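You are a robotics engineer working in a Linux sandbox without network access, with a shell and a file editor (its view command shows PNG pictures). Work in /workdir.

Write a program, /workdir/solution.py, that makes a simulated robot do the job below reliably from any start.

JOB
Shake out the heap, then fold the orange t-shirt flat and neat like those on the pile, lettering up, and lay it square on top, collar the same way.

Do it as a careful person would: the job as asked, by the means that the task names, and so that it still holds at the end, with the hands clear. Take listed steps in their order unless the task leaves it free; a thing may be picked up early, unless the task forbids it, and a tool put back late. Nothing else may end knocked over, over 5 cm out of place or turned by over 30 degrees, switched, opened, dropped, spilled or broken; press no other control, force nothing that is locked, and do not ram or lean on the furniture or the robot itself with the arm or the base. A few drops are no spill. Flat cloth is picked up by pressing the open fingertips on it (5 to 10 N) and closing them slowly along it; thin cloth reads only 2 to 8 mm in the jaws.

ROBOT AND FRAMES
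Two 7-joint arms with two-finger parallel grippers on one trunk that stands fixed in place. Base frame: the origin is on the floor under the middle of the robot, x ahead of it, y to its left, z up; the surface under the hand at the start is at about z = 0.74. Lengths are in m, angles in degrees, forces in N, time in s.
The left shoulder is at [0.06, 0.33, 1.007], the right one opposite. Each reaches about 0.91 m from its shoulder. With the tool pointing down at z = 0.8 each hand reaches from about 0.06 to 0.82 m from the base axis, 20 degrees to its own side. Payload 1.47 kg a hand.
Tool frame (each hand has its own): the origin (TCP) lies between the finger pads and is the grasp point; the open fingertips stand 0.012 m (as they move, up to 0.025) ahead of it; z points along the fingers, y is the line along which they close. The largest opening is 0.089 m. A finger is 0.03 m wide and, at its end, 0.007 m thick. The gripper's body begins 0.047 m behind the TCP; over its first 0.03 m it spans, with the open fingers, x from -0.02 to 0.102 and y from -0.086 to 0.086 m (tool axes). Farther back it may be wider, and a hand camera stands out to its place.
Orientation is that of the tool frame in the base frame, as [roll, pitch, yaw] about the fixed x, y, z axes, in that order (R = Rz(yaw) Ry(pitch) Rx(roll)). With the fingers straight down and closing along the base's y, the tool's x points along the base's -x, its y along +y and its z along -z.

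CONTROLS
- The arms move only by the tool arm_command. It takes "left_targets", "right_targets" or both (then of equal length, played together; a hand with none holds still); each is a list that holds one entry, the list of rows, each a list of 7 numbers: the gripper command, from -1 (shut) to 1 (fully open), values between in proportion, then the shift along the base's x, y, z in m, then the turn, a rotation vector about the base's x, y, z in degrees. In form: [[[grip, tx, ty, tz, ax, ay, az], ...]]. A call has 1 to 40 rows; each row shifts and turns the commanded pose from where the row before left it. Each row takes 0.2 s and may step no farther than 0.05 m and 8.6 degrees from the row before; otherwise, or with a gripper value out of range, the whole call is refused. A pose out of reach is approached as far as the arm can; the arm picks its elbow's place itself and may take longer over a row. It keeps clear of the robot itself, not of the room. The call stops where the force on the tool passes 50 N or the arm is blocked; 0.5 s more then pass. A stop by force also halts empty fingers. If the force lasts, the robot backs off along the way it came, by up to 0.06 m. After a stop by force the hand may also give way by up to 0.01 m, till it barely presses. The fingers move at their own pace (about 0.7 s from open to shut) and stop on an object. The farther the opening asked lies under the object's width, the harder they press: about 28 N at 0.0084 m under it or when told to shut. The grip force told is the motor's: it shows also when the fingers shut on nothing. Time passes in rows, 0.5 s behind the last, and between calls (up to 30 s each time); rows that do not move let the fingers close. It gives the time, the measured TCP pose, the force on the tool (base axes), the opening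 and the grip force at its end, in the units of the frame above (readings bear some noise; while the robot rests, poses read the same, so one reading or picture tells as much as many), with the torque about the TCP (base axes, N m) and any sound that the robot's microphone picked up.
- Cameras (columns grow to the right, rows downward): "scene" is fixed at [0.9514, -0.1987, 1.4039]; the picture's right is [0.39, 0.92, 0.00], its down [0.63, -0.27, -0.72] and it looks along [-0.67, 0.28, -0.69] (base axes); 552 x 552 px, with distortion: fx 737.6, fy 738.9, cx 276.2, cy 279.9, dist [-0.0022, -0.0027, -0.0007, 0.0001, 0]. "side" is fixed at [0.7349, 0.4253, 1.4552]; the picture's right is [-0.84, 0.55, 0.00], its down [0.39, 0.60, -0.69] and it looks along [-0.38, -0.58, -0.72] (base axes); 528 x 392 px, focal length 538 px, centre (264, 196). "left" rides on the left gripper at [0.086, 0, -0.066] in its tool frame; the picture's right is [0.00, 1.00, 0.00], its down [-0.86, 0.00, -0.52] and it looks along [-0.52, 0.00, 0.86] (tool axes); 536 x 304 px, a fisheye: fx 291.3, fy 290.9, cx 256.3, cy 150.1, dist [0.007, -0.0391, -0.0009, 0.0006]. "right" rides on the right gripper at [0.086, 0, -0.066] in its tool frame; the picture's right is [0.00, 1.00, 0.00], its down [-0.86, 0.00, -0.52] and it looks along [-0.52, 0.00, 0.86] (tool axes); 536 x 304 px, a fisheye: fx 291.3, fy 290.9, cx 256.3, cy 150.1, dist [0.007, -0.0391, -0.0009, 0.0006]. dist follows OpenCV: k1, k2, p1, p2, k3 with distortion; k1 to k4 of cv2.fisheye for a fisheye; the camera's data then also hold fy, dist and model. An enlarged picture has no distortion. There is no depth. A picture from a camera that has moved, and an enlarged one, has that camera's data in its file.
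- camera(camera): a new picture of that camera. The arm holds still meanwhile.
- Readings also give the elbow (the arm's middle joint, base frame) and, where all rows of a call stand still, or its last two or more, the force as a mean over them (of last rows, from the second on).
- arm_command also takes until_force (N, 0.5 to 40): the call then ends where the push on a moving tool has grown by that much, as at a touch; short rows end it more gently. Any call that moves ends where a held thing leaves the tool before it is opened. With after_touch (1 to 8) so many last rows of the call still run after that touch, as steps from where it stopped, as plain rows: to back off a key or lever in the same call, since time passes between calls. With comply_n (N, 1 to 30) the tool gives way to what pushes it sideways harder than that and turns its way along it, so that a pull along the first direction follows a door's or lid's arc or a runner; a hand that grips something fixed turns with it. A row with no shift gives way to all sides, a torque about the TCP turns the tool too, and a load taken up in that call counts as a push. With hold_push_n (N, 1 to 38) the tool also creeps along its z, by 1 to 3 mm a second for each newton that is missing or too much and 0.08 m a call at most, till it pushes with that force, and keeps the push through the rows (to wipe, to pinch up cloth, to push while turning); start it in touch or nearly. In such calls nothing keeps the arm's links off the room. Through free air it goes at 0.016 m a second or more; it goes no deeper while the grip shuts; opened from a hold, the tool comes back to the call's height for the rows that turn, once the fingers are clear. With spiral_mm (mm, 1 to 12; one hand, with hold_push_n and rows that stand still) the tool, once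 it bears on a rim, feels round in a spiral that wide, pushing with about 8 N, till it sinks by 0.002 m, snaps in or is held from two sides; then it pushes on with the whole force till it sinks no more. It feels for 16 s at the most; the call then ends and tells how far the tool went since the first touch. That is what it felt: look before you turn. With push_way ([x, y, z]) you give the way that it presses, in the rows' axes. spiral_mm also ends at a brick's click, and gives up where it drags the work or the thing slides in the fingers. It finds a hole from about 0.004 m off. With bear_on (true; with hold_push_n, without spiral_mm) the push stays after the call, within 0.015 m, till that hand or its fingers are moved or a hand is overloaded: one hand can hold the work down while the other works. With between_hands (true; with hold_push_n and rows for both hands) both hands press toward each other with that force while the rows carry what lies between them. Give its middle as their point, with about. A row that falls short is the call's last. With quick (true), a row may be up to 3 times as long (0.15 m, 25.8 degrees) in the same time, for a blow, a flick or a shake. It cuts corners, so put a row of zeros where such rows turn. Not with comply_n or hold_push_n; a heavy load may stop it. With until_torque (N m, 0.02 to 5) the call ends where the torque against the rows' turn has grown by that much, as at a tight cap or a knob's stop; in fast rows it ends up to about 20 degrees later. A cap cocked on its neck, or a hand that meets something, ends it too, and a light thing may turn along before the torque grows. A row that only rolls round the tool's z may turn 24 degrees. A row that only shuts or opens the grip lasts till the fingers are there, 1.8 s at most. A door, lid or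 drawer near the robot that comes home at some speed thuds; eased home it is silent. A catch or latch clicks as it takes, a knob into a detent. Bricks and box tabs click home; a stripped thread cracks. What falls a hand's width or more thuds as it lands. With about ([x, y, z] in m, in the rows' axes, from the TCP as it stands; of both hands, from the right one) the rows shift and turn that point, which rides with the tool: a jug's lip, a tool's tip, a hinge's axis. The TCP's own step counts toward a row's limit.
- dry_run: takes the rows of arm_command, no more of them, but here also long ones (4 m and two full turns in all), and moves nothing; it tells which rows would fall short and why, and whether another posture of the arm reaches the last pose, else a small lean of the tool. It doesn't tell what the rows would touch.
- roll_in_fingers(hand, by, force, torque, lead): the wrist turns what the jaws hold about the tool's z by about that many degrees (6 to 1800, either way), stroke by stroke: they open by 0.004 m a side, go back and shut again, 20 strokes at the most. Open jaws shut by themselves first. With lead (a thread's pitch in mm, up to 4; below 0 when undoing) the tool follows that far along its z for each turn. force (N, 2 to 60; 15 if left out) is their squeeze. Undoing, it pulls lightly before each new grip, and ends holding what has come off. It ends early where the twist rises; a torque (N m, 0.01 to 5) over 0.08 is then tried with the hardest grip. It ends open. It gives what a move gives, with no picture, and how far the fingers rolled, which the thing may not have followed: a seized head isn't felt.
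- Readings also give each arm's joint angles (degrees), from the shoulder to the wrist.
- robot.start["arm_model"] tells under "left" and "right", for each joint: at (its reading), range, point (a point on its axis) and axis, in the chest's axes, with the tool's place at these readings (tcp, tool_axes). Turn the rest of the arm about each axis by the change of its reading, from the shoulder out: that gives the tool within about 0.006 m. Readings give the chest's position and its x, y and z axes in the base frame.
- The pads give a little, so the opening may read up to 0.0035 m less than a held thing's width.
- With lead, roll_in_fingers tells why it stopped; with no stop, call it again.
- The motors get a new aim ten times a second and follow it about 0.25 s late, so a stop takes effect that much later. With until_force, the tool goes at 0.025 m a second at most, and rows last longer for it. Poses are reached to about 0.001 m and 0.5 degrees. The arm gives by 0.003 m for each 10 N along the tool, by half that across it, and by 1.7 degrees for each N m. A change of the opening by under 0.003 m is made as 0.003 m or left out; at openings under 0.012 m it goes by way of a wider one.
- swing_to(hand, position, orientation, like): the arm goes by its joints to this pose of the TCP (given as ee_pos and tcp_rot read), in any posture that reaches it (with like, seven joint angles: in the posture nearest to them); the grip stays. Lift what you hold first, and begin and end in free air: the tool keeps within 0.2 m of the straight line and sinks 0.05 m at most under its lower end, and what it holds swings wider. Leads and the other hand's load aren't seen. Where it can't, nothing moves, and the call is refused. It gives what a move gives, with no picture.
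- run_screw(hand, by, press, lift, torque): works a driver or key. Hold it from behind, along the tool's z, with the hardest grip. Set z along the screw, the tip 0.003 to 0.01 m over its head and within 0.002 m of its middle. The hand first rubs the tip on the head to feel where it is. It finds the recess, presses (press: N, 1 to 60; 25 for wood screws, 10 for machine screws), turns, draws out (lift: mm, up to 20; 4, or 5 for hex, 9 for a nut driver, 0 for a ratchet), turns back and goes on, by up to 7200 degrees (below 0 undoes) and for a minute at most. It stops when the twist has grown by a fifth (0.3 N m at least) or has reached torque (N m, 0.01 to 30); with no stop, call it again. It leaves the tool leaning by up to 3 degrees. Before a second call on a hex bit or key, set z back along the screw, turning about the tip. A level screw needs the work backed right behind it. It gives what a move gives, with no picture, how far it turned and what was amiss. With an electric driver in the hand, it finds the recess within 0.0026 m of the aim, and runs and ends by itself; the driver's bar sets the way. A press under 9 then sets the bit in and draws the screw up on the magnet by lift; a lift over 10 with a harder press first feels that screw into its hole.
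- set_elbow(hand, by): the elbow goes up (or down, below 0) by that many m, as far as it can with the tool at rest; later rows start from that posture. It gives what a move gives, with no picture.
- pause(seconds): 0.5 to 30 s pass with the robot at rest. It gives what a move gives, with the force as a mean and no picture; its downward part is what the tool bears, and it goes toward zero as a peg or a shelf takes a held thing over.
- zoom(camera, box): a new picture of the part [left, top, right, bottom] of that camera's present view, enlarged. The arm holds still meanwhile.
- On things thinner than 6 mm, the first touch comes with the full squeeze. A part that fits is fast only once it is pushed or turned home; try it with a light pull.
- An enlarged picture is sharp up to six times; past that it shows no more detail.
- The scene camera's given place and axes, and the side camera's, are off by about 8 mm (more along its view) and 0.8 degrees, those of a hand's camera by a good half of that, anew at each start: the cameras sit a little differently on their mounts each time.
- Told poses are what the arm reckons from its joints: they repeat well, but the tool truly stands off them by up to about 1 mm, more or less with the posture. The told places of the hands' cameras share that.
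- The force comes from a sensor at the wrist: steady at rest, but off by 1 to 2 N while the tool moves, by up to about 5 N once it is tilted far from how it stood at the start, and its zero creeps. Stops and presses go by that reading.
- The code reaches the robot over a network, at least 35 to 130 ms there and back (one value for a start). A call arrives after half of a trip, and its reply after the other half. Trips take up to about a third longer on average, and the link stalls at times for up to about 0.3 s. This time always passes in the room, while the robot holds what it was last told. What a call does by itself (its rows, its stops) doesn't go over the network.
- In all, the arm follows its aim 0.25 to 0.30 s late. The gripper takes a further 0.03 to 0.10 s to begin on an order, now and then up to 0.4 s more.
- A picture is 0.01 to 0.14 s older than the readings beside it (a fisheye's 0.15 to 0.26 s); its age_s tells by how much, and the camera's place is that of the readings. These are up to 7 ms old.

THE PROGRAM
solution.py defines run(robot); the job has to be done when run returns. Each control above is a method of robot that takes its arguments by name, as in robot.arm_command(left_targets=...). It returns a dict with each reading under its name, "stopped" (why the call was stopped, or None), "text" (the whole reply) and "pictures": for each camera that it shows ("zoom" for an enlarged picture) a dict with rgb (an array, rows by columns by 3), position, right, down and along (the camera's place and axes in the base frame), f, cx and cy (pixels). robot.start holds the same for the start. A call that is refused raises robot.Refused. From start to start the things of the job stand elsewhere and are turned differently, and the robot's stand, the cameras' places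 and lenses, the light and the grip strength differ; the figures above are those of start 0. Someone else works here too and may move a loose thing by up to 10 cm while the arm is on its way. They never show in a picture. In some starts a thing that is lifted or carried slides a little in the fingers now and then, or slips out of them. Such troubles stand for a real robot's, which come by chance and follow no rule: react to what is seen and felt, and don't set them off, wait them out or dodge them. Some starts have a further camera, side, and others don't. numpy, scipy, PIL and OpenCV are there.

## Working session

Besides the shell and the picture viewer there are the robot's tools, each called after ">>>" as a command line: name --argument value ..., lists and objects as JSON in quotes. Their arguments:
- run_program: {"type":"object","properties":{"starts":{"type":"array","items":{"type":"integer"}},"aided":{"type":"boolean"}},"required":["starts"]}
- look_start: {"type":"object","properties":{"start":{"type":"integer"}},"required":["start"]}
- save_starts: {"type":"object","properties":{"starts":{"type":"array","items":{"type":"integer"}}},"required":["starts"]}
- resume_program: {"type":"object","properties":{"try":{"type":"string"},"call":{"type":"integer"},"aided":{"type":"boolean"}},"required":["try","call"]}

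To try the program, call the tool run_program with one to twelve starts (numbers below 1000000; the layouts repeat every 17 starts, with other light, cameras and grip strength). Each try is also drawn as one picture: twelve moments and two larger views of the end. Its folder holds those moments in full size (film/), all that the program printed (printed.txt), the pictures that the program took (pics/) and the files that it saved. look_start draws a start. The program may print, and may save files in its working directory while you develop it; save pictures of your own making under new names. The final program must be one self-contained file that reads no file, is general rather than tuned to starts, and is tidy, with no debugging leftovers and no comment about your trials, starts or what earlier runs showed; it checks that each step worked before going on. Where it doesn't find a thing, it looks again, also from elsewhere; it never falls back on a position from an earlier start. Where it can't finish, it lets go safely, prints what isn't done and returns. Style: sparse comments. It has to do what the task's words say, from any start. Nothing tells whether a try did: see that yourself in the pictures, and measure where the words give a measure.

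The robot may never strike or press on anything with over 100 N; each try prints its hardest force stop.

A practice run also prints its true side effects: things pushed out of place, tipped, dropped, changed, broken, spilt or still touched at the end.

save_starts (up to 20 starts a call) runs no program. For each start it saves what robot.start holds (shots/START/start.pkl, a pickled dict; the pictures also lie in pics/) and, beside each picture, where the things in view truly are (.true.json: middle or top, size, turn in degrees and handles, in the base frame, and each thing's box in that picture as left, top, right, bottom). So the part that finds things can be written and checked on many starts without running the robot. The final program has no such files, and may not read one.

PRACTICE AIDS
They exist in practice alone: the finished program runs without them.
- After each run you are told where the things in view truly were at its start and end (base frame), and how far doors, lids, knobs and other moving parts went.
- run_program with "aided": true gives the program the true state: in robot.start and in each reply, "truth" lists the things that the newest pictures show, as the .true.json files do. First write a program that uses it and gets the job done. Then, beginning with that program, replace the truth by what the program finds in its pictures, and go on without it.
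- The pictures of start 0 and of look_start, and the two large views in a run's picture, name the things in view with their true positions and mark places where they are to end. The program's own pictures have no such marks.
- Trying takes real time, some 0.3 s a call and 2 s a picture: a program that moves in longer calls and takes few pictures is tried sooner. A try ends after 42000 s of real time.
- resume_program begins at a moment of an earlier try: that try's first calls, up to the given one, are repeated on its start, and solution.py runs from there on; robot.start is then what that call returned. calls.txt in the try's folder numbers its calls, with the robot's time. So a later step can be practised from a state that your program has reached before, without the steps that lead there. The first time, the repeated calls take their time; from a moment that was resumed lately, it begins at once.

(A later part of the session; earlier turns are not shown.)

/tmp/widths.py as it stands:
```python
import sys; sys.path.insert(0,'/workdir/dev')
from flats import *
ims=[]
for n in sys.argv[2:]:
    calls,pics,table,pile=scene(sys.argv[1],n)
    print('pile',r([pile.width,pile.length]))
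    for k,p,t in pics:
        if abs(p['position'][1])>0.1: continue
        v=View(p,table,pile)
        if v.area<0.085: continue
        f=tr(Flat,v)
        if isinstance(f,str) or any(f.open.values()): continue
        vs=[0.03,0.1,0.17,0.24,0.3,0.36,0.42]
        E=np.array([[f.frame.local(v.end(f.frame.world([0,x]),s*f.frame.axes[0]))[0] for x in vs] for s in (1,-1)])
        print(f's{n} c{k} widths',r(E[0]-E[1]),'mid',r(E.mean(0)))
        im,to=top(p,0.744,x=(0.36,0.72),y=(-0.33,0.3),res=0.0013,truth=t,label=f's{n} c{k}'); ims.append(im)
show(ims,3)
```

```bash
cd /workdir; cat src/c_job.py
```

```text
TIPS = 0.026
PINCH = 0.046
GRIP = 0.052
STRETCH = 0.0
LAST_REDO, LAST_STEP = 660, 900
LOOK = pose([0.44, 0.0, 1.35], 0, (29, 0), OPEN)
PARK = pose([0.64, -0.30, 1.12], 0, width=OPEN)
MARK = pose([0.52, -0.15, 0.87], -90, (0, 40), OPEN)
HANG = {"left": np.array([0.66, 0.0]), "right": np.array([0.64, 0.06])}
TRAIL = {"left": np.array([0.40, 0.22]), "right": np.array([0.50, -0.24])}
WATCH = {"left": pose([0.55, 0.24, 1.17], 118, 18 * heading(-62), OPEN), "right": pose([0.56, -0.16, 1.17], -122, 18 * heading(58), OPEN)}


def possible(check, *arguments):
    try:
        return check(*arguments)
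    except Trouble:
        return None


def shaken(top, size=0.08):
    low = {h: s - [0, 0, size, 0, 0, 0, 0] for h, s in top.items()}
    return [top, low, low, top, top, low, low, top, top]


class Hold:
    """Both hands on the cloth, placed by the middle between their fingertips and the bearing square to their line."""

    def __init__(self, spots, yaws):
        line = spots["left"] - spots["right"]
        self.middle, self.span, self.ahead = spots["right"] + line / 2, norm(line), bearing(line) - 90
        self.yaws, self.splay = {h: yaws[h] - self.ahead for h in HANDS}, dict.fromkeys(HANDS, 0)

    def leg(self, middle, height, ahead=0.0, lean=0.0, **more):
        for h in HANDS:
            outward = heading(ahead + 90 * SIDE[h])
            place = [*middle + outward * self.span / 2, TABLE + height + 0.0002 * self.splay[h]]
            s = pose(place, ahead + self.yaws[h], lean * heading(ahead) - self.splay[h] * outward)
            s[:3] -= TIPS * rotation(s)[:, 2]
            more[h] = s
        return more

    def carry(self, first, middle, height, ahead=0.0):
        """Lift to a first height, then go to a place, turning on the way."""
        shares = np.linspace(0, 1, int(abs(ahead - self.ahead) / 30) + 2)
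        return [self.leg(self.middle + k * (middle - self.middle), first + k * (height - first), self.ahead + k * (ahead - self.ahead), step=0.09) for k in shares]

    def lay(self, end, way, depth, drag, ahead=0.0, base=0.0, tuck=0.0, rest=3):
        """Let cloth that hangs by depth touch down and trail behind the hands as they travel to the end."""
        back, travel = -way * heading(ahead), depth + drag
        tuck = min(tuck, max(0, 230 * (end[0] - 0.41)))
        return [self.leg(end + back * far, base + height, ahead, -way * tuck * share, **more) for far, height, share, more in (
            (travel, depth + 0.025, 0.5, {"step": 0.09}), (travel, depth + 0.025, 0.5, {"rows": rest}), (travel - 0.025, depth - 0.005, 0.5, {}),
            (0.06, 0.037, 1, {"step": 0.065}), (0, 0.014, 1, {"step": 0.035}))]


class Job:
    def __init__(self, robot):
        self.robot, self.arms = robot, Arms(robot)
        self.offset, self.folds, self.tries, self.setbacks = np.zeros(2), 0, 0, 0
        self.done = self.on_pile = False
        self.pile = self.table = None

    def picture(self):
        pic = self.robot.zoom(camera="left", box=[106, 0, 406, 300])["pictures"]["zoom"]
        return {**pic, "position": np.asarray(pic["position"]) - [*self.offset, 0]}

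    def begin(self):
        """Bring the right elbow away from the rack, check the camera, and find the table's edges and the pile."""
        arms = self.arms
        if arms.joints("right")[1] < 22:
            arms.move({"right": pose([0.58, -0.12, arms.pos("right")[2]], 160), "left": pose([0.45, 0.22, 1.15], -130)}, guard=False)
            s = pose([0.58, -0.18, 1.1], 0)
            arms.swing("right", s, arms.chain["right"].solve(np.array([85.0, 50, -85, 85, 55, 85, 0]), s))
            arms.resync()
        for aside in ([0, 0], [0.14, -0.02], [-0.1, -0.02]):
            arms.move({"left": LOOK, "right": MARK + [*aside, 0, 0, 0, 0, 0]})
            offset = camera_offset(self.picture(), arms.pos("right"), arms.rot("right"))
            if offset is not None:
                self.offset = offset
                break
        arms.move({"right": PARK})
        self.table = Table(self.picture())
        self.find_pile()

    def look_at(self, y):
        if self.arms.pos("right")[1] > 0.15:
            self.arms.move({"right": PARK + [0, 0.25, 0, 0, 0, 0, 0]})
        self.arms.move({"left": LOOK + [0, y, 0, 0, 0, 0, 0], "right": PARK})
        for h in HANDS:
            self.arms.settle(h)
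        return self.picture()

    def find_pile(self, shirt=np.zeros(SHAPE, bool)):
        for y in ([self.pile.frame.origin[1]] if self.pile else []) + [0.36, 0.55, 0.15]:
            pile = possible(Pile, self.look_at(y), self.table, shirt)
            if pile and not pile.whole:
                pile = possible(Pile, self.look_at(pile.frame.origin[1]), self.table, shirt)
            if pile:
                break
        require(pile, "the pile wasn't found")
        self.pile = pile
        self.centre = self.table.right + min((pile.corners[:, 1].min() - self.table.right) / 2, 0.275)
        self.free = (self.table.inset > 0.02) & (ndimage.distance_transform_edt(~painted(pile.corners)) * CELL > 0.025)

    def survey(self, places=(0, 0.3, -0.12)):
        for y in places:
            view = View(self.look_at(y), self.table, self.pile)
            if view.area > 0.008:
                break
        return view

    def tip(self, view, way):
        """The outermost place in a direction where the cloth can be pinched, and its outward bearing."""
        points = GRID[view.cloth & self.free]
        require(len(points) > 50, "no cloth in view")
        return view.inside(points[np.argmax(points @ way)], 0.02)

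    def stance(self, h, spot, yaw, lift, opening, tilt=0.0):
        """The pose with both fingertips at a height over a spot; it tilts about their line as far as the reach needs."""
        out = spot - self.arms.chain[h].shoulder[:2]
        way = heading(yaw) * np.sign(heading(yaw) @ out or 1)
        tilt = np.radians(min(np.arange(tilt, 46), key=lambda t: max(norm(out - 0.27 * np.sin(np.radians(t)) * way), 0.69)))
        ahead = 0.0265 - 1.6 * opening ** 2
        place = spot - way * (ahead * np.sin(tilt) - 0.012 * np.cos(tilt) * min(1, tilt / 0.2))
        return pose([*place, TABLE + ahead * np.cos(tilt) + 0.012 * np.sin(tilt) + lift], yaw, np.degrees(tilt) * way, opening)

    def within_reach(self, h, spot, yaw):
        """A yaw near the wanted one from which the hand can tilt toward a far spot."""
        out = spot - self.arms.chain[h].shoulder[:2]
        off = wrap(yaw - bearing(out), 180)
        return yaw - off + np.clip(off, -40, 40) if norm(out) > 0.69 else yaw

    def pinch(self, spots, yaws, then=(), tilts=None, aside=None, opening=PINCH, height=0.005, press=7, closing=4):
        """Press the open fingertips on the cloth and close them along it."""
        arms = self.arms
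        above, down = ({h: self.stance(h, spots[h], yaws[h], height + lift, opening, tilts[h] if tilts else 0.0) for h in spots} for lift in (0.085, 0))
        legs = [{**above, **(aside or {})}, {**down, "step": 0.045}]
        arms.mind_elbows([*legs, *then], shortcut=True)
        arms.move(*legs, guard=False)
        arms.move({**{h: arms.here(h) for h in spots}, "rows": 2}, {**{h: arms.here(h, width=SHUT) for h in spots}, "rows": closing, "ramp": True}, hold_push_n=press)
        if any(arms.width(h) > 0.018 for h in spots):
            arms.move({h: arms.here(h, width=SHUT) for h in spots}, hold_push_n=press)
        arms.holding |= {h for h in spots if arms.width(h) > 0.0015}
        require(arms.holding >= set(spots), "a pinch missed the cloth")

    def hold_for(self, points):
        """Which hand takes which of two points, closing across their line with its camera outward."""
        spots = dict(zip(HANDS, sorted(points, key=lambda p: -bearing(p))))
        ahead = bearing(spots["left"] - spots["right"]) - 90
        ahead = wrap(ahead)
        yaws = {h: self.within_reach(h, spots[h], np.clip(ahead + 90 * SIDE[h], -125, 125)) for h in HANDS}
        hold = Hold(spots, yaws)
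        hold.yaws, hold.ahead = {h: yaws[h] - ahead for h in HANDS}, ahead
        return spots, yaws, hold

    def let_go(self, onward=np.zeros(2), hands=HANDS):
        """Open and leave onward, so that the pinched ridge falls flat in that direction."""
        arms = self.arms
        arms.holding -= set(hands)
        arms.move(*[{**{h: arms.here(h, [*far * onward, up], width) for h in hands}, "rows": 2}
                    for far, up, width in ((0, 0, 0.028), (0.035, 0.022, 0.032), (0.04, 0.11, 0.05))], guard=False)

    def hang_length(self, h):
        """How far the shirt hangs below a hand, as the other hand's camera sees it."""
        pic, top = self.robot.camera(camera=OTHER[h])["pictures"][OTHER[h]], self.arms.pos(h)
        across = heading(bearing(top[:2] - pic["position"][:2]) + 90)
        depth, aside = np.meshgrid(np.arange(0, 0.64, CELL), np.arange(-0.16, 0.16, CELL), indexing="ij")
        cloth = orangeness(lookup(pic, pic["rgb"], top + np.dstack([aside[..., None] * across, -depth]))) > 0.65
        return float(np.clip(depth[largest(ndimage.binary_opening(cloth, iterations=2))].max(initial=0), 0.3, 0.6))

    def take_lowest(self, h):
        """Shake the shirt by one hand, trail its lowest point on the table, and pinch that with the other."""
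        arms, other = self.arms, OTHER[h]

        def held(place, height, **more):
            return {h: pose([*place, TABLE + height], 90 * SIDE[h]), **more}

        hang = held(HANG[h], 0.64)
        arms.move({h: arms.here(h, [0, 0, 0.12])}, {**hang, other: WATCH[other], "step": 0.1}, *shaken(hang), {**hang, "rows": 2})
        length, way = self.hang_length(h), unit(HANG[h] - TRAIL[h])
        height = np.clip(length - 0.29, 0.09, 0.29)
        arms.move(held(HANG[h], length, step=0.1), held(HANG[h] - 0.13 * way, length - 0.08, step=0.08), held(TRAIL[h], height, step=0.08))
        pic = self.robot.camera(camera=other)["pictures"][other]
        spot, outward = self.tip(View(pic, self.table, self.pile, (GRID - TRAIL[h]) @ way > 0.08), way)
        away = TRAIL[h] - way * np.clip(0.24 - norm(spot - TRAIL[h]), 0, 0.05)
        require(norm(spot - away) > 0.19, "the shirt's lowest point lies under the hand")
        yaw = bearing(way) + np.clip(wrap(outward - bearing(way)), -40, 40)
        self.pinch({other: spot}, {other: self.within_reach(other, spot, yaw)}, aside=held(away, height - norm(away - TRAIL[h])), height=0.007)
        return length

    def pick_up(self, view, way=None):
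        """Pinch the shirt by its tip in a direction, else by its outermost one, or by its middle if it lies on the pile."""
        points, height = GRID[view.cloth & self.free], 0.012
        if len(points) > 600:
            middle = view.points.mean(0)
            way = way or bearing(points[np.argmax(norm(points - middle))] - middle) + 100 * self.setbacks
            spot, yaw = self.tip(view, heading(way))
        else:
            require(self.on_pile, "the shirt isn't in view")
            spot, yaw, height = self.pile.frame.world([0.06, 0.06]), 90, PILE_TOP - TABLE + 0.018
        h = "right" if spot[1] < 0.12 else "left"
        aside = {OTHER[h]: WATCH["left"] if h == "right" else PARK}
        self.pinch({h: spot}, {h: self.within_reach(h, spot, wrap(yaw, 180))}, aside=aside, opening=0.056, height=height)

    def untangle(self):
        """Pass the shirt from hand to hand by its lowest point until the two hold it stretched from corner to corner."""
        arms, place = self.arms, np.array([0.6, 0.0])
        h = min(arms.holding)
        for turn in range(6):
            length = self.take_lowest(h)
            if length > (0.54 if turn < 3 else 0.5):
                hold = Hold({g: arms.pos(g)[:2] for g in HANDS}, {g: arms.at[g][5] for g in HANDS})
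                hold.yaws, hold.span = {g: 90 * SIDE[g] for g in HANDS}, length - 0.13
                arms.move({g: arms.here(g, [0, 0, 0.08]) for g in HANDS}, hold.leg(place, 0.45, step=0.09))
                hold.span = 0.62
                arms.move(hold.leg(place, 0.45), until_force=3.0)
                hold.span = norm(arms.pos("left") - arms.pos("right")) - 0.012
                if hold.span > 0.49:
                    return hold
                hold.span -= 0.1
                arms.move(hold.leg(place, 0.45))
            arms.holding.discard(h)
            arms.move({h: arms.here(h, width=OPEN), "rows": 2}, {h: arms.here(h, [0, 0.03 * SIDE[h], 0.06])}, guard=False)
            h = OTHER[h]
        raise Trouble("the shirt stays tangled")

    def lay_doubled(self, hold):
        """Lay the stretched shirt down, doubled as it hangs, and spread it by one side or else take it up by a trailing corner."""
        end = np.array([0.74, max(self.centre, self.table.right + hold.span / 2)])
        legs = shaken(hold.leg(np.array([0.55, end[1]]), 0.45)) + hold.lay(end, 1, 0.33, 0.08)[:-1]
        hold.span -= 0.06
        self.arms.move(*legs, hold.leg(end, 0.05, step=0.04))
        self.let_go()
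        view = self.survey()
        doubled = Doubled(view, end)

        def find(uv):
            place = doubled.world(uv)
            if min(norm(uv - p) for p in doubled.held) < 0.06:
                near = GRID[view.cloth & self.free & (abs(GRID[..., 0] - end[0]) < 0.045)]
                return view.inside(near[np.argmax(near[:, 1] * np.sign(place[1] - end[1]))], 0.02)[0] if len(near) else None
            if doubled.exposed(uv):
                return view.inside(view.rim_near(place), 0.022)[0]

        for side in (-1, 1):
            corners = HEM * [side, 1], SHOULDER * [side, 1]
            points, flap = [find(uv) for uv in corners], doubled.flap(corners[side < 0])
            if doubled.miss < 0.015 and all(p is not None and sample(self.free, p) for p in points):
                printed = (norm(GRID[view.ink] - doubled.world(LETTERING)) < 0.08).sum() > 60
                return self.spread(points, doubled.world(np.array([0, 0.3]), flap), printed == (doubled.flap(LETTERING) == flap))
        self.pick_up(view, 205)

    def spread(self, points, body, face_up):
        """Hang the shirt by the hem and shoulder of one side, shake it, and lay it flat across the table with its print up."""
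        spots, yaws, hold = self.hold_for(points)
        beyond = (body - hold.middle) @ heading(hold.ahead) > 0
        way = -1 if beyond == face_up else 1
        y = self.centre + (-0.01 if spots["left"] is points[1] else 0.01)
        lift = hold.leg(hold.middle, 0.08, hold.ahead)
        hold.span, place = 0.385, np.array([0.55, y])
        rise = [lift, *hold.carry(0.2, place, 0.48)[1:]]
        end = np.array([0.71 if way > 0 else 0.38, y])
        self.pinch(spots, yaws, rise + hold.lay(end, way, 0.41, 0.08, tuck=14))
        self.arms.move(*rise)
        hold.span = 0.46
        self.arms.move(hold.leg(place, 0.48), until_force=2.5)
        hold.span = norm(self.arms.pos("left") - self.arms.pos("right")) - 0.015
        self.arms.move(*shaken(hold.leg(place, 0.5)), *hold.lay(end, way, 0.41, 0.08, tuck=14))
        self.let_go(way * heading(0))

    def clear_side(self, view):
        """For a shirt that lies roughly open, what it takes to spread it again by its clearer side."""
        frame, overlap = view.place(OUTLINE)
        options = []
        for side in (1, -1):
            corners = frame.world([HEM * [side, 1], SHOULDER * [side, 1]])
            near = view.points[norm(view.points - corners[0]) < 0.08]
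            if len(near):
                found = [near[np.argmax(near @ unit(corners[0] - frame.world([side * 0.1, 0.075])))], view.rim_near(corners[1])]
                points = [view.inside(found[0], 0.028)[0], view.inside(found[1], 0.02)[0]]
                if sample(self.free, points).all():
                    options.append((norm(found - corners).sum() + 0.06 * (1 - view.sleeve(frame, side)), points))
        miss, points = min(options, key=lambda option: option[0], default=(1, None))
        require(overlap > 0.7 and miss < 0.11, "neither side is clear")
        return points, frame.world([0, 0.24]), view.lettering(frame) is not None

    def fold_grips(self, flat, side, second):
        """The places to pinch at the hem and shoulder for a side's fold, and how far their middle is from the shirt's."""
        ends = flat.ends(flat.second_fold(side) if second else flat.first_fold(side))
        up, insets = unit(ends[1] - ends[0]), np.arange(0.024, 0.06, 0.004)[:, None]
        lines = [line[sample(self.free, line)] for line in (ends[0] + insets * up, ends[1] - insets * up)]
        require(all(map(len, lines)), "the shirt lies over an edge")
        points = [line[0] for line in lines]
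        return points, (points[0] + points[1] - ends[0] - ends[1]) / 2

    def fold_side(self, points, aside, way, second):
        """Lift the shirt along a fold line and lay it down again so that the side and sleeve end up beneath.

        For the first fold the whole shirt hangs, which also opens its other side; for the second it stays on the table.
        """
        spots, yaws, hold = self.hold_for(points)
        ahead = hold.ahead * second
        legs = [hold.leg(hold.middle - way * 0.015 * heading(hold.ahead), 0.04, hold.ahead)]
        if second:
            legs += hold.lay(hold.middle, way, 0.16, 0.015, ahead, tuck=22)
        else:
            legs += hold.lay(np.array([0.545 + 0.105 * way, self.centre + aside[1]]), way, 0.365, 0.06, tuck=22)
        self.pinch(spots, yaws, legs)
        self.arms.move(*legs)
        self.let_go(way * heading(ahead))
        self.folds = 1 + second

    def stack(self, frame, view):
        """Lift the strip by its middle, so that it hangs folded in half, and lay it on the pile.

        The hands pinch well inside its edges and through all layers, which keeps the sides from swinging open.
        """
        self.find_pile(ndimage.binary_dilation(view.cloth, iterations=3))
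        spots, ahead, pile = {h: frame.world([-SIDE[h] * GRIP, 0]) for h in HANDS}, wrap(frame.angle), self.pile.frame
        near = min(HANDS, key=lambda h: spots[h][0])
        yaws = dict.fromkeys(HANDS, ahead - 90 * np.sign(ahead))
        yaws["right"] += np.clip(10 - pile.angle, 0, 36) * (ahead > 0)
        hold = Hold(spots, yaws)
        hold.ahead, hold.yaws, hold.splay[near] = ahead, {h: yaws[h] - ahead for h in HANDS}, 30
        hold.span += STRETCH
        spots[near] = spots[near] - 0.01 * heading(yaws[near])
        drag = np.clip(0.885 - norm(pile.world([GRIP, 0.115]) - self.arms.chain["right"].shoulder[:2]), 0, 0.035)
        for opening in (0.065, 0.088):
            ridge = opening / 2 - 0.007
            legs = hold.carry(0.26, pile.world([0.03, 0.06]), 0.29, pile.angle)
            legs += hold.lay(pile.world([0, ridge - FOLDED[1] / 2]), -1, 0.24 - ridge, drag, pile.angle, PILE_TOP - TABLE + 0.004, rest=6)
            if self.arms.holding:
                self.let_go()
            self.pinch(spots, yaws, legs, hold.splay, opening=opening, height=0.007, press=10, closing=8)
            if min(map(self.arms.width, HANDS)) > 0.0055:
                break
        self.on_pile = True
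        self.arms.move(*legs)
        self.let_go(-1.4 * pile.axes[1])
        worst = self.pile.faults(self.look_at(pile.origin[1]), self.table).max()
        require(worst < (1 if self.arms.last["clock"] < 450 else 1.25), "the shirt doesn't lie neat and square on the pile")
        require(self.survey([0]).area < 0.004, "there is still cloth beside the pile")

    def fold_on(self, view, folds):
        """Make the next fold, if the shirt lies fit for one."""
        flat = possible(Flat, view) if view.area > 0.085 else None
        if not flat:
            return False
        frame = possible(flat.middle) if folds == 2 else None
        if frame:
            self.stack(frame, view)
            self.done = True
            return True
        for second in (True, False)[folds != 1:]:
            for side in sorted((1, -1), key=lambda side: not flat.open[side]):
                grips = possible(self.fold_grips, flat, side, second) if flat.open[side] or folds == 2 else None
                if grips:
                    self.fold_side(*grips, np.sign(side * flat.frame.axes[0, 0]), second)
                    return True
        return False

    def advance(self):
        """Take the next step that the shirt's state calls for."""
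        folds, self.folds = self.folds, 0
        if not self.pile:
            return self.begin()
        if not self.arms.holding:
            view = self.survey()
            self.tries += 1
            if self.tries < 9:
                if self.fold_on(view, folds):
                    return
                clear = possible(self.clear_side, view) if view.area > 0.1 else None
                if clear:
                    return self.spread(*clear)
            self.pick_up(view)
        self.tries = 0
        hold = self.untangle()
        self.on_pile = False
        self.lay_doubled(hold)

    def recover(self):
        """After trouble, keep at most one hand on the cloth, and only if the shirt is off the table already."""
        arms = self.arms
        arms.last = self.robot.pause(seconds=0.8)
        arms.resync()
        self.setbacks += 1
        keep = [h for h in HANDS if h in arms.holding and arms.width(h) > 0.0015 and arms.pos(h)[2] > TABLE + 0.12][:self.setbacks % 3 > 0]
        if arms.holding or any(arms.pos(h)[2] < TABLE + 0.12 for h in HANDS):
            self.let_go(hands=[h for h in HANDS if h not in keep])

    def put_down(self):
        """Lower whatever is still held to the table and let go."""
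        arms = self.arms
        arms.last = self.robot.pause(seconds=0.8)
        arms.resync()
        if arms.holding:
            possible(arms.move, {h: pose([*arms.pos(h)[:2], TABLE + 0.09], arms.at[h][5]) for h in arms.holding})
        self.let_go()


def run(robot):
    job, complaint = Job(robot), None
    while not job.done and job.setbacks < 30 and job.arms.last["clock"] < (LAST_REDO if job.on_pile else LAST_STEP):
        try:
            if complaint:
                job.recover()
            complaint = None
            job.advance()
        except (Trouble, robot.Refused) as trouble:
            complaint = str(trouble)
    if job.done:
        print("The shirt lies folded on the pile.")
        return
    with contextlib.suppress(Trouble, robot.Refused):
        job.put_down()
    print(f"Not done: the shirt is not neatly folded on the pile ({complaint or 'time is up'}).")
```

```bash
cd /workdir; cat src/z_dev.py src/v_b3.py src/y_mock.py src/v_ghost.py; ls dev runs; cat dev/mocks.sh; cat dev/story.py
```

```text
import os, pickle, time, traceback, functools
_N = int(os.getcwd().split("start")[-1]) if "_start" in os.getcwd() else int(os.environ.get("N", 0))
_LOG = open("log.txt", "w") if "_start" in os.getcwd() else __import__("sys").stdout
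_CALLS, _DUMP = [], []
LIMIT = 235


class Enough(BaseException):
    pass


def say(*a):
    print(*a, file=_LOG, flush=True)


def short(v):
    if isinstance(v, np.ndarray):
        return np.round(v, 3).tolist() if v.size < 9 else "array"
    if isinstance(v, (float, np.floating)):
        return round(float(v), 3)
        return {k: short(x) for k, x in v.items()} if "rgb" not in v else "pic"
    if isinstance(v, (list, tuple)):
        return [short(x) for x in v] if len(v) < 5 else "list"
    if isinstance(v, Frame):
        return "Frame", short(v.origin), short(float(v.angle))
    if isinstance(v, Hold):
        return "Hold", short(v.span)
    if isinstance(v, View):
        return "View", short(v.area), int(v.ink.sum())
    if isinstance(v, np.poly1d):
        return short(v.coeffs)
    return v


class Spy:
    def __init__(self, robot):
        self.r, self.start, self.Refused, self.clock, self.job = robot, robot.start, robot.Refused, 0, None
        self.first = robot.start.get("clock", 0)

    def __getattr__(self, name):
        def call(**k):
            if self.clock - self.first > LIMIT:
                raise Enough
            r = getattr(self.r, name)(**k)
            self.clock = r.get("clock", self.clock)
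            _CALLS.append((name, k, {a: b for a, b in r.items() if a != "pictures"}))
            n = len(next((v[0] for a, v in k.items() if a.endswith("targets")), []))
            head = "[%d t=%.1f] %s" % (len(_CALLS), self.clock, name)
            if name in ("camera", "zoom"):
                t = [u for u in r.get("truth", []) if u["name"] == "orange t-shirt"]
                say(head, k.get("camera"), [(u.get("own_corners"), u.get("neck"), u.get("lies_open")) for u in t])
                _DUMP.append((len(_CALLS), name, k, r["pictures"], r.get("truth")))
            else:
                say(head, n, {a: b for a, b in k.items() if not a.endswith("targets") and a not in ("position", "orientation", "like", "quick")}, "STOP " + r["stopped"][:130] if r.get("stopped") else "")
                if "left_ee_pos" in r:
                    for h in HANDS:
                        say("    %s p=%s w=%.4f f=%s q=%s" % (h[0], short(np.array(r[h + "_ee_pos"])), r[h + "_width"], r[h + "_wrist_force"], [round(v) for v in r[h + "_joint angles"]]),
                            ("room %.3f" % self.job.arms.chain[h].margins(np.array(r[h + "_joint angles"])).min()) + (" gap %.3f" % self.job.arms.gap({g: [np.array(r[g + "_joint angles"])] for g in HANDS}) if h == "right" else "") if self.job else "")
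                for line in r["text"].splitlines():
                    if not line.startswith(("left_", "right_", "clock", "chest", "left joints", "right joints", "hardest", "stops so", "stopped")):
                        say("    !", line[:260])
            return r
        return call


def traced(cls, *names):
    for name in names:
        def wrap_(f, name=name):
            @functools.wraps(f)
            def g(self, *a, **k):
                if cls is Job:
                    say(">", name, *[short(x) for x in a[:2 if name == "pinch" else 3]])
                try:
                    out = f(self, *a, **k)
                except Trouble as t:
                    if not getattr(t, "told", 0):
                        say("TROUBLE in", name, ":", t)
                    t.told = 1
                    raise
                if name == "__init__":
                    say("  =", cls.__name__, {a: short(b) for a, b in vars(self).items() if not isinstance(b, np.ndarray) or b.size < 9})
                elif out is not None:
                    say("  =", name, short(out))
                return out
            return g
        setattr(cls, name, wrap_(getattr(cls, name)))


traced(Job, *[n for n in "begin find_pile pinch take_lowest pick_up untangle lay_doubled spread clear_side fold_grips fold_side stack recover".split() if hasattr(Job, n)])
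traced(View, "lettering")
traced(Flat, "__init__", "edge", "first_fold", "second_fold", "ends", "middle")
traced(Pile, "faults")
for _c in (Table, Pile, Doubled):
    traced(_c, "__init__")
_offset, _run, _init = camera_offset, run, Job.__init__


def camera_offset(*a):
    out = _offset(*a)
    say("  = offset", None if out is None else np.round(out, 4))
    return out


def _job_init(self, robot):
    _init(self, robot)
    robot.job = self


Job.__init__ = _job_init


def variant():
    pass


def run(robot):
    variant()
    spy = Spy(robot)
    try:
        _run(spy)
    except Enough:
        say("TIME UP")
    except Exception:
        say(traceback.format_exc())
        print("CRASH")
    if "_start" in os.getcwd():
        pickle.dump((_CALLS, _DUMP, {k: v for k, v in robot.start.items() if k != "pictures"}), open("dump.pkl", "wb"))


def variant():
    global STRETCH, LIMIT
    LIMIT = 280
    STRETCH = (0.0, 0.006)[_N % 2]
    say("variant", STRETCH)


_stack = Job.stack


def _stack_then_snap(self, frame, view):
    failed = None
    try:
        _stack(self, frame, view)
    except Trouble as t:
        if not self.on_pile:
            raise
        failed = t
    for c in ("scene", "side"):
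        if c in self.robot.start["pictures"]:
            self.robot.camera(camera=c)
    say("STACKED", failed)
    if failed:
        raise failed


Job.stack = _stack_then_snap


def fake(polys, ink=None):
    v = View.__new__(View)
    v.seen = np.ones(SHAPE, bool)
    v.cloth = np.any([painted(p) for p in polys], 0)
    v.ink = painted(ink) & ((np.indices(SHAPE)[0] % 4) == 0) if ink is not None else ~v.seen
    v.points, v.clear, v.overhanging = GRID[v.cloth], v.seen, v.cloth
    v.area = len(v.points) * CELL ** 2
    return v


def fake_flat(job, x, collar, lo=-1, hi=1, up=True):
    f = Frame([x, job.centre - 0.24 * collar], 90 * collar + 3)
    o = OUTLINE.copy()
    o[:, 0] = np.clip(o[:, 0] * collar, lo, hi) * collar
    return fake([f.world(o)], f.world(rectangle(0.143, 0.07) + LETTERING) if up else None)


def mock_run(robot):
    job = Job(robot)
    job.begin()
    Arms.width = lambda self, h: 0.006
    Pile.faults = lambda *a: np.zeros(4)
    collar, up = (1, -1)[_N % 2], _N // 2 % 2 == 0
    look = job.look_at
    empty = fake([rectangle(0.01, 0.01) + 0.5])
    if os.environ.get("ONLY"):
        for collar in (collar, -collar):
            views = [fake_flat(job, 0.545, collar, -0.104, 0.104), empty]
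            job.folds = 2
            job.survey = lambda *a: (look(0), views.pop(0))[1]
            job.advance()
        return
    view = job.survey()
    job.pick_up(view)
    Job.hang_length = lambda self, h, it=iter([0.36, 0.46, 0.58, 0.58] if up else [0.4, 0.58, 0.58]): next(it)
    tip = Job.tip
    Job.tip = lambda self, view, way: (np.array([0.62, 0.03]), bearing(way))
    move = Arms.move
    Arms.move = lambda self, *legs, **o: move(self, *[{h: leg[h] - [0, SIDE[h] * (0.025 if abs(leg["left"][1] - leg["right"][1]) > 0.5 else 0.02), 0, 0, 0, 0, 0] for h in HANDS} for leg in legs]) if "until_force" in o else move(self, *legs, **o)
    hold = job.untangle()
    Job.tip = tip

    def diagonal():
        look(0)
        line = Frame((HEM * [-1, 1] + SLEEVE) / 2, bearing(SLEEVE - HEM * [-1, 1]) + 90)
        middle = np.array([0.74, max(job.centre, job.table.right + 0.27)])
        p, ink = line.local(densely(OUTLINE)), line.local(rectangle(0.15, 0.07) + LETTERING)
        to = lambda p, s: middle + np.c_[-np.maximum(s * p[:, 1], 0) + 0.01, collar * p[:, 0] * 0.95]
        return fake([to(p, 1), to(p, -1)], to(ink, 1) if up else None)
    job.survey = diagonal
    job.lay_doubled(hold)
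    t = 1 if job.arms.pos("left")[0] < 0.55 else -1
    x = 0.38 + 0.14 if t > 0 else 0.71 - 0.14
    views = [fake_flat(job, x, collar), fake_flat(job, 0.545, collar, *((-1, 0.094) if t > 0 else (-0.094, 1))), fake_flat(job, 0.545, collar, -0.104, 0.104), empty]
    job.survey = lambda *a: (look(0), views.pop(0))[1]
    for _ in range(3):
        job.advance()
    say("done", job.done)


_run = mock_run


def ghost(robot):
    global TABLE, PILE_TOP, GRIP, SPLAY
    job = Job(robot)
    job.begin()
    job.look_at(0)
    job.find_pile = lambda *a: job.arms.move({"left": LOOK + [0, job.pile.frame.origin[1], 0, 0, 0, 0, 0]})
    TABLE += 0.1
    PILE_TOP += 0.1
    GRIP, SPLAY = [(0.06, 30), (0.06, 30), (0.05, 30), (0.06, 20)][_N % 4]
    Arms.width = lambda self, h: 0.004
    move = Arms.move

    def m(self, *legs, **o):
        if "hold_push_n" in o:
            move(self, legs[1], guard=False)
            self.robot.camera(camera="scene")
        else:
            move(self, *legs, **o)
    Arms.move = m

    def stop(onward):
        robot.camera(camera="scene")
        raise Enough
    job.let_go = stop
    collar = 1 if _N in (0, 1, 2, 3, 6, 7) else -1
    say("variant", GRIP, SPLAY, collar)
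    job.stack(Frame([0.545, job.centre], 90 * collar + 3), View.__new__(View).__class__ and type("V", (), {"cloth": np.zeros(SHAPE, bool)}))


_run = ghost
dev:
base.py
brief.sh
brief2.sh
build.sh
calls4.pkl
e1.py
e2.py
e3.py
e4.py
fake4.py
fitik.py
flats.py
hangs.py
kin.py
mock.py
mock2.py
mocks.sh
packets.py
pinches.py
replay4.py
sheet.py
sides.py
skew.py
sol004.py
stages.py
states.py
story.py
trails.py
turns.py
vis.py

runs:
002_start0
003_start0
003_start13
003_start6
004_start0
004_start1
004_start13
004_start16
004_start2
004_start3
004_start4
004_start5
004_start6
004_start7
004_start8
004_start9
005_start9
006_start0
007_start0
007_start1
007_start10
007_start11
007_start12
007_start14
007_start15
007_start2
007_start4
007_start5
007_start6
007_start8
008_start0
008_start1
008_start10
008_start11
008_start12
008_start14
008_start2
008_start4
008_start5
008_start6
008_start8
008_start9
009_start0
009_start1
009_start10
009_start11
009_start2
009_start3
009_start4
009_start5
009_start6
009_start7
009_start8
009_start9
010_start0
010_start1
010_start10
010_start11
010_start2
010_start3
010_start4
010_start5
010_start6
010_start7
010_start8
010_start9
011_start0
011_start1
011_start11
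011_start12
011_start14
011_start15
011_start16
011_start2
011_start4
011_start5
011_start7
011_start8
012_start17
012_start18
012_start19
012_start20
012_start22
012_start23
012_start26
012_start27
012_start29
012_start30
012_start32
012_start33
#!/bin/bash
cd /workdir; for n in $(seq 0 16); do (OMP_NUM_THREADS=1 python3 dev/mock2.py $n > /tmp/m$n.txt 2>&1) & if (( n % 2 )); then wait; fi; done; wait; for n in $(seq 0 16); do echo "== $n $(grep -c swing_to /tmp/m$n.txt) swings $(grep '^\[' /tmp/m$n.txt | tail -1) $(tail -1 /tmp/m$n.txt)"; grep -B3 -E '^    !|TROUBLE|Error' /tmp/m$n.txt | grep -E '^\[|^    !|TROUBLE|Error' | cut -c1-150; done
"""story.py RUN starts: one line per step"""
import sys,re
for n in sys.argv[2:]:
    print('== s',n); t=0; k=0; out=[]
    for line in open(f'/workdir/runs/{sys.argv[1]}_start{n}/log.txt'):
        line=line.rstrip(); m=re.match(r'\[(\d+) t=(\S+)\]',line)
        if m: k,t=int(m[1]),float(m[2])
        w=line.split()
        if line.startswith('> ') and w[1] in ('pick_up','lay_doubled','spread','fold_side','stack','recover'): out.append(f'{t:.0f}s/c{k}:{w[1]}'+(f'({w[-1]})' if w[1] in('lay_doubled',) else ''))
        elif line.startswith('  = take_lowest'): out.append('L'+w[2])
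        elif line.startswith('  = Doubled'): out.append('miss'+re.search(r"'miss': ([\d.]+)",line)[1])
        elif line.startswith('TROUBLE'): out.append('<'+line[11:]+'>')
        elif line.startswith(('  = faults','STACKED','TIME UP','variant','Traceback')): out.append(line.strip())
        elif 'STOP' in line and 'as much as was asked' not in line: out.append(line[:150])
    print('   ',' '.join(out))
```

```bash
cd /workdir; python3 dev/story.py 012 17 18 19 20 22 23 26 27 29 30 32 33; python3 /tmp/widths.py 012 18 19 22 23 26 27 29 30 33; cat dev/packets.py; python3 dev/packets.py 012 3 18 19 27 22 23 26 29 30 33
```

```text
== s 17
    variant 0.006 15s/c11:pick_up L0.424 L0.6 L0.574 [37 t=77.8] arm_command 7 {} STOP stopped in row 7 (left hand): the held thing left the tool; the commanded pose is now the measured one <untangle : stopped in row 7 (left hand): the held thing left the tool; the commanded pose is now the measured one> 78s/c37:recover L0.524 L0.564 116s/c54:lay_doubled(0.525)) miss0.021 128s/c58:pick_up L0.562 L0.594 176s/c78:lay_doubled(0.524)) miss0.008 191s/c83:spread <__init__ : the shirt doesn't lie flat with its print up> 223s/c92:spread 252s/c100:fold_side 276s/c107:fold_side TIME UP
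== s 18
    variant 0.0 16s/c11:pick_up L0.432 L0.592 60s/c28:lay_doubled(0.531)) miss0.018 71s/c32:pick_up L0.532 L0.6 117s/c49:lay_doubled(0.553)) miss0.008 130s/c53:spread 156s/c62:fold_side 177s/c68:fold_side 201s/c76:stack = faults [0.54, 1.48, 0.168, 2.068] <stack : the shirt doesn't lie neat and square on the pile> STACKED the shirt doesn't lie neat and square on the pile 234s/c90:recover 245s/c98:pick_up L0.514 L0.6 TIME UP
== s 19
    variant 0.006 17s/c11:pick_up L0.428 L0.6 54s/c28:lay_doubled(0.533)) miss0.01 67s/c32:spread <ends : the shirt isn't smooth> 91s/c41:spread 120s/c49:fold_side 143s/c55:fold_side 159s/c61:stack = faults [0.868, 1.259, 0.114, 0.909] <stack : the shirt doesn't lie neat and square on the pile> STACKED the shirt doesn't lie neat and square on the pile 197s/c75:recover 206s/c83:pick_up L0.548 L0.6 264s/c103:lay_doubled(0.56)) miss0.012 278s/c108:spread TIME UP
== s 20
    variant 0.0 15s/c11:pick_up L0.43 L0.58 59s/c28:lay_doubled(0.501)) miss0.003 71s/c32:pick_up L0.536 L0.59 L0.6 142s/c59:lay_doubled(0.491)) miss0.015 155s/c63:pick_up L0.586 190s/c73:lay_doubled(0.535)) miss0.009 205s/c78:spread 231s/c87:fold_side 252s/c93:fold_side 271s/c99:stack TIME UP
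== s 22
    variant 0.0 15s/c10:pick_up L0.43 L0.6 59s/c27:lay_doubled(0.596)) miss0.005 71s/c31:spread 99s/c40:fold_side 120s/c46:fold_side 140s/c52:stack = faults [0.457, 0.312, 0.699, 0.305] STACKED None
== s 23
    variant 0.006 17s/c11:pick_up L0.448 L0.6 56s/c28:lay_doubled(0.528)) miss0.011 68s/c32:spread 99s/c41:fold_side <edge : an edge isn't straight> 120s/c47:fold_side 142s/c53:fold_side 158s/c59:stack = faults [0.745, 0.248, 0.64, 0.229] STACKED None
== s 26
    variant 0.0 17s/c11:pick_up L0.434 L0.6 63s/c28:lay_doubled(0.525)) miss0.021 76s/c32:pick_up L0.57 106s/c42:lay_doubled(0.531)) miss0.007 120s/c46:spread 145s/c55:fold_side 167s/c61:fold_side 187s/c67:stack = faults [0.525, 0.098, 0.058, 0.7] STACKED None
== s 27
    variant 0.006 16s/c10:pick_up L0.45 L0.6 61s/c27:lay_doubled(0.605)) miss0.006 73s/c31:spread 104s/c40:fold_side 123s/c46:fold_side 138s/c52:stack = faults [0.962, 1.724, 0.33, 1.74] <stack : the shirt doesn't lie neat and square on the pile> STACKED the shirt doesn't lie neat and square on the pile 175s/c66:recover 184s/c74:pick_up L0.578 [83 t=217.1] arm_command 7 {} STOP stopped in row 7 (right hand): the held thing left the tool; the commanded pose is now the measured one <untangle : stopped in row 7 (right hand): the held thing left the tool; the commanded pose is now the measured one> 217s/c83:recover L0.6 [92 t=235.5] arm_command 7 {} STOP stopped in row 7 (right hand): the held thing left the tool; the commanded pose is now the measured one <untangle : stopped in row 7 (right hand): the held thing left the tool; the commanded pose is now the measured one> 236s/c92:recover 244s/c97:pick_up L0.45 TIME UP
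== s 29
    variant 0.006 18s/c11:pick_up L0.446 L0.554 66s/c28:lay_doubled(0.513)) miss0.015 78s/c32:pick_up L0.576 L0.572 134s/c52:lay_doubled(0.512)) miss0.007 147s/c57:spread 172s/c66:fold_side 190s/c72:fold_side 209s/c78:stack = faults [1.268, 0.213, 0.53, 0.556] <stack : the shirt doesn't lie neat and square on the pile> STACKED the shirt doesn't lie neat and square on the pile 247s/c94:recover 256s/c101:pick_up L0.512 TIME UP
== s 30
    variant 0.0 19s/c11:pick_up L0.576 54s/c21:lay_doubled(0.545)) miss0.006 67s/c25:spread 90s/c33:fold_side 114s/c40:fold_side 136s/c46:stack = faults [0.725, 0.637, 0.423, 0.134] STACKED None
== s 32
    variant 0.0 14s/c11:pick_up L0.41 L0.6 58s/c28:lay_doubled(0.538)) miss0.013 70s/c32:spread <ends : the shirt isn't smooth> 102s/c41:spread <ends : the shirt isn't smooth> 132s/c49:spread 161s/c57:fold_side <edge : an edge isn't straight> 184s/c64:fold_side <edge : an edge isn't straight> 201s/c70:fold_side <edge : an edge isn't straight> 223s/c77:fold_side <edge : an edge isn't straight> 244s/c83:fold_side 268s/c90:fold_side TIME UP
== s 33
    variant 0.006 14s/c11:pick_up L0.496 L0.6 53s/c28:lay_doubled(0.549)) miss0.014 64s/c32:spread 94s/c41:fold_side 120s/c47:fold_side 141s/c54:stack = faults [1.23, 0.744, 0.329, 0.382] <stack : the shirt doesn't lie neat and square on the pile> STACKED the shirt doesn't lie neat and square on the pile 168s/c65:recover 175s/c72:pick_up L0.3 L0.458 L0.562 L0.542 250s/c106:lay_doubled(0.506)) miss0.027 263s/c111:pick_up L0.458 TIME UP
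pile [209, 234]
s18 c76 widths [194, 197, 196, 193, 198, 206, 215] mid [7, 7, 6, 5, 5, 1, -3]
pile [208, 234]
s19 c61 widths [199, 198, 197, 197, 198, 198, 208] mid [-6, -5, -3, -3, -2, -2, 0]
pile [211, 235]
s22 c52 widths [199, 199, 199, 200, 197, 201, 211] mid [1, 0, -1, 0, 3, 1, -3]
pile [211, 234]
s23 c59 widths [205, 201, 199, 196, 197, 203, 209] mid [4, 6, 5, 6, 3, 2, 0]
pile [209, 233]
s26 c67 widths [199, 200, 202, 207, 209, 214, 216] mid [-9, -6, -3, -1, 3, 3, -2]
pile [211, 236]
s27 c52 widths [197, 197, 195, 191, 191, 194, 201] mid [-8, -8, -7, -5, -1, 1, -2]
pile [212, 236]
s29 c78 widths [209, 211, 209, 206, 205, 211, 219] mid [-2, 1, 2, 3, 3, 2, 1]
pile [209, 234]
s30 c46 widths [196, 193, 189, 186, 189, 197, 203] mid [-9, -7, -4, -3, 0, 1, -1]
pile [212, 236]
s33 c54 widths [203, 205, 199, 205, 203, 208, 216] mid [2, 1, 0, 0, 2, 2, -2]
"""packets.py RUN COLS starts... : packets on the pile in the true pile's frame"""
import sys; sys.path.insert(0,'/workdir/dev')
from stages import *
import json,glob
PILES={0:(0.516,0.367,-92),1:(0.512,0.411,-84),2:(0.517,0.414,-107),3:(0.522,0.354,-85),4:(0.494,0.378,-68),5:(0.504,0.374,-71),6:(0.451,0.353,-116),7:(0.437,0.335,-89),8:(0.39,0.35,-93),9:(0.419,0.319,-105),10:(0.53,0.368,-96),11:(0.435,0.34,-78),12:(0.456,0.394,-95),13:(0.473,0.382,-88),14:(0.428,0.335,-94),15:(0.449,0.393,-82),16:(0.464,0.328,-98)}
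def frame_of(n):
    if int(n)%17 not in PILES:
        for f in glob.glob(f'/workdir/shots/{int(n)%17}/**/*.true.json',recursive=True): print(open(f).read())
    x,y,a=PILES[int(n)%17]
    return Frame([x,y],a+90)
def local_view(pic,fr,z,res=0.001,half=0.17):
    V,U=np.meshgrid(np.arange(half,-half,-res),np.arange(-half,half,res),indexing='ij')
    im=lookup(pic,pic['rgb'],np.dstack([fr.world(np.dstack([U,V])),U*0+z])).copy()
    return im,lambda uv:(int(round((uv[0]+half)/res)),int(round((half-uv[1])/res)))
if __name__=='__main__':
    ims=[]
    for n in sys.argv[3:]:
        calls,dump,pics,log=load(sys.argv[1],n); fr=frame_of(n)
        for m in re.finditer(r'\[(\d+) t=[^\n]*zoom[^\n]*\n(?:[^\[][^\n]*\n)*?  = faults ([^\n]*)',log):
            k,p,t=next(x for x in pics if x[0]==int(m[1]))
            im,to=local_view(p,fr,0.795,0.0008)
            cv2.rectangle(im,to(-FOLDED/2),to(FOLDED/2),(0,255,0),1)
            for u in t or []:
                if u['name']=='orange t-shirt':
                    for i,c in enumerate(u['own_corners']+[u['neck']]): cv2.circle(im,to(fr.local(np.array(c[:2]))),3,[(255,0,0),(0,255,0),(0,0,255),(255,255,255),(255,0,255)][i],1)
                    C=fr.local(np.array(u['corners'])[:,:2]); cv2.polylines(im,[np.array([to(c) for c in C])],True,(0,255,255),1)
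                    print(n,'corners',np.round(C*1000).astype(int).tolist(),'neck',np.round(fr.local(np.array(u['neck'][:2]))*1000),'top',u['top_z'],'centre',np.round(fr.local(np.array(u['centre'][:2]))*1000),u['centre'][2],u['lies_open'])
            cv2.putText(im,f's{n} c{k} {m[2]}',(3,14),0,0.45,(255,255,0),1); ims.append(im)
    show(ims,int(sys.argv[2]))
18 corners [[-95, -128], [85, -110], [76, 105], [-105, 92]] neck [ 8. 81.] top 0.838 centre [ -8. -20.] 0.801 0.25
19 corners [[90, -105], [100, 109], [-123, 86], [-94, -117]] neck [-18. 107.] top 0.819 centre [-10. -11.] 0.797 0.28
27 corners [[-99, -123], [86, -111], [82, 104], [-115, 82]] neck [ -1. 108.] top 0.82 centre [-11. -15.] 0.797 0.27
22 corners [[-99, -126], [94, -116], [97, 87], [-98, 102]] neck [  5. 103.] top 0.819 centre [ -8. -15.] 0.797 0.28
23 corners [[91, -127], [118, 88], [-103, 89], [-98, -125]] neck [ 11. 100.] top 0.824 centre [ -0. -16.] 0.796 0.29
26 corners [[104, -111], [124, 100], [-111, 92], [-89, -120]] neck [  8. 107.] top 0.821 centre [ -1. -12.] 0.796 0.29
29 corners [[106, -107], [85, 91], [-125, 76], [-97, -126]] neck [-1. 98.] top 0.83 centre [-10. -20.] 0.797 0.28
30 corners [[-94, -124], [91, -126], [123, 76], [-98, 88]] neck [11. 95.] top 0.822 centre [  2. -14.] 0.795 0.26
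33 corners [[99, -128], [128, 86], [-127, 83], [-102, -116]] neck [  9. 103.] top 0.821 centre [  1. -12.] 0.794 0.3
```

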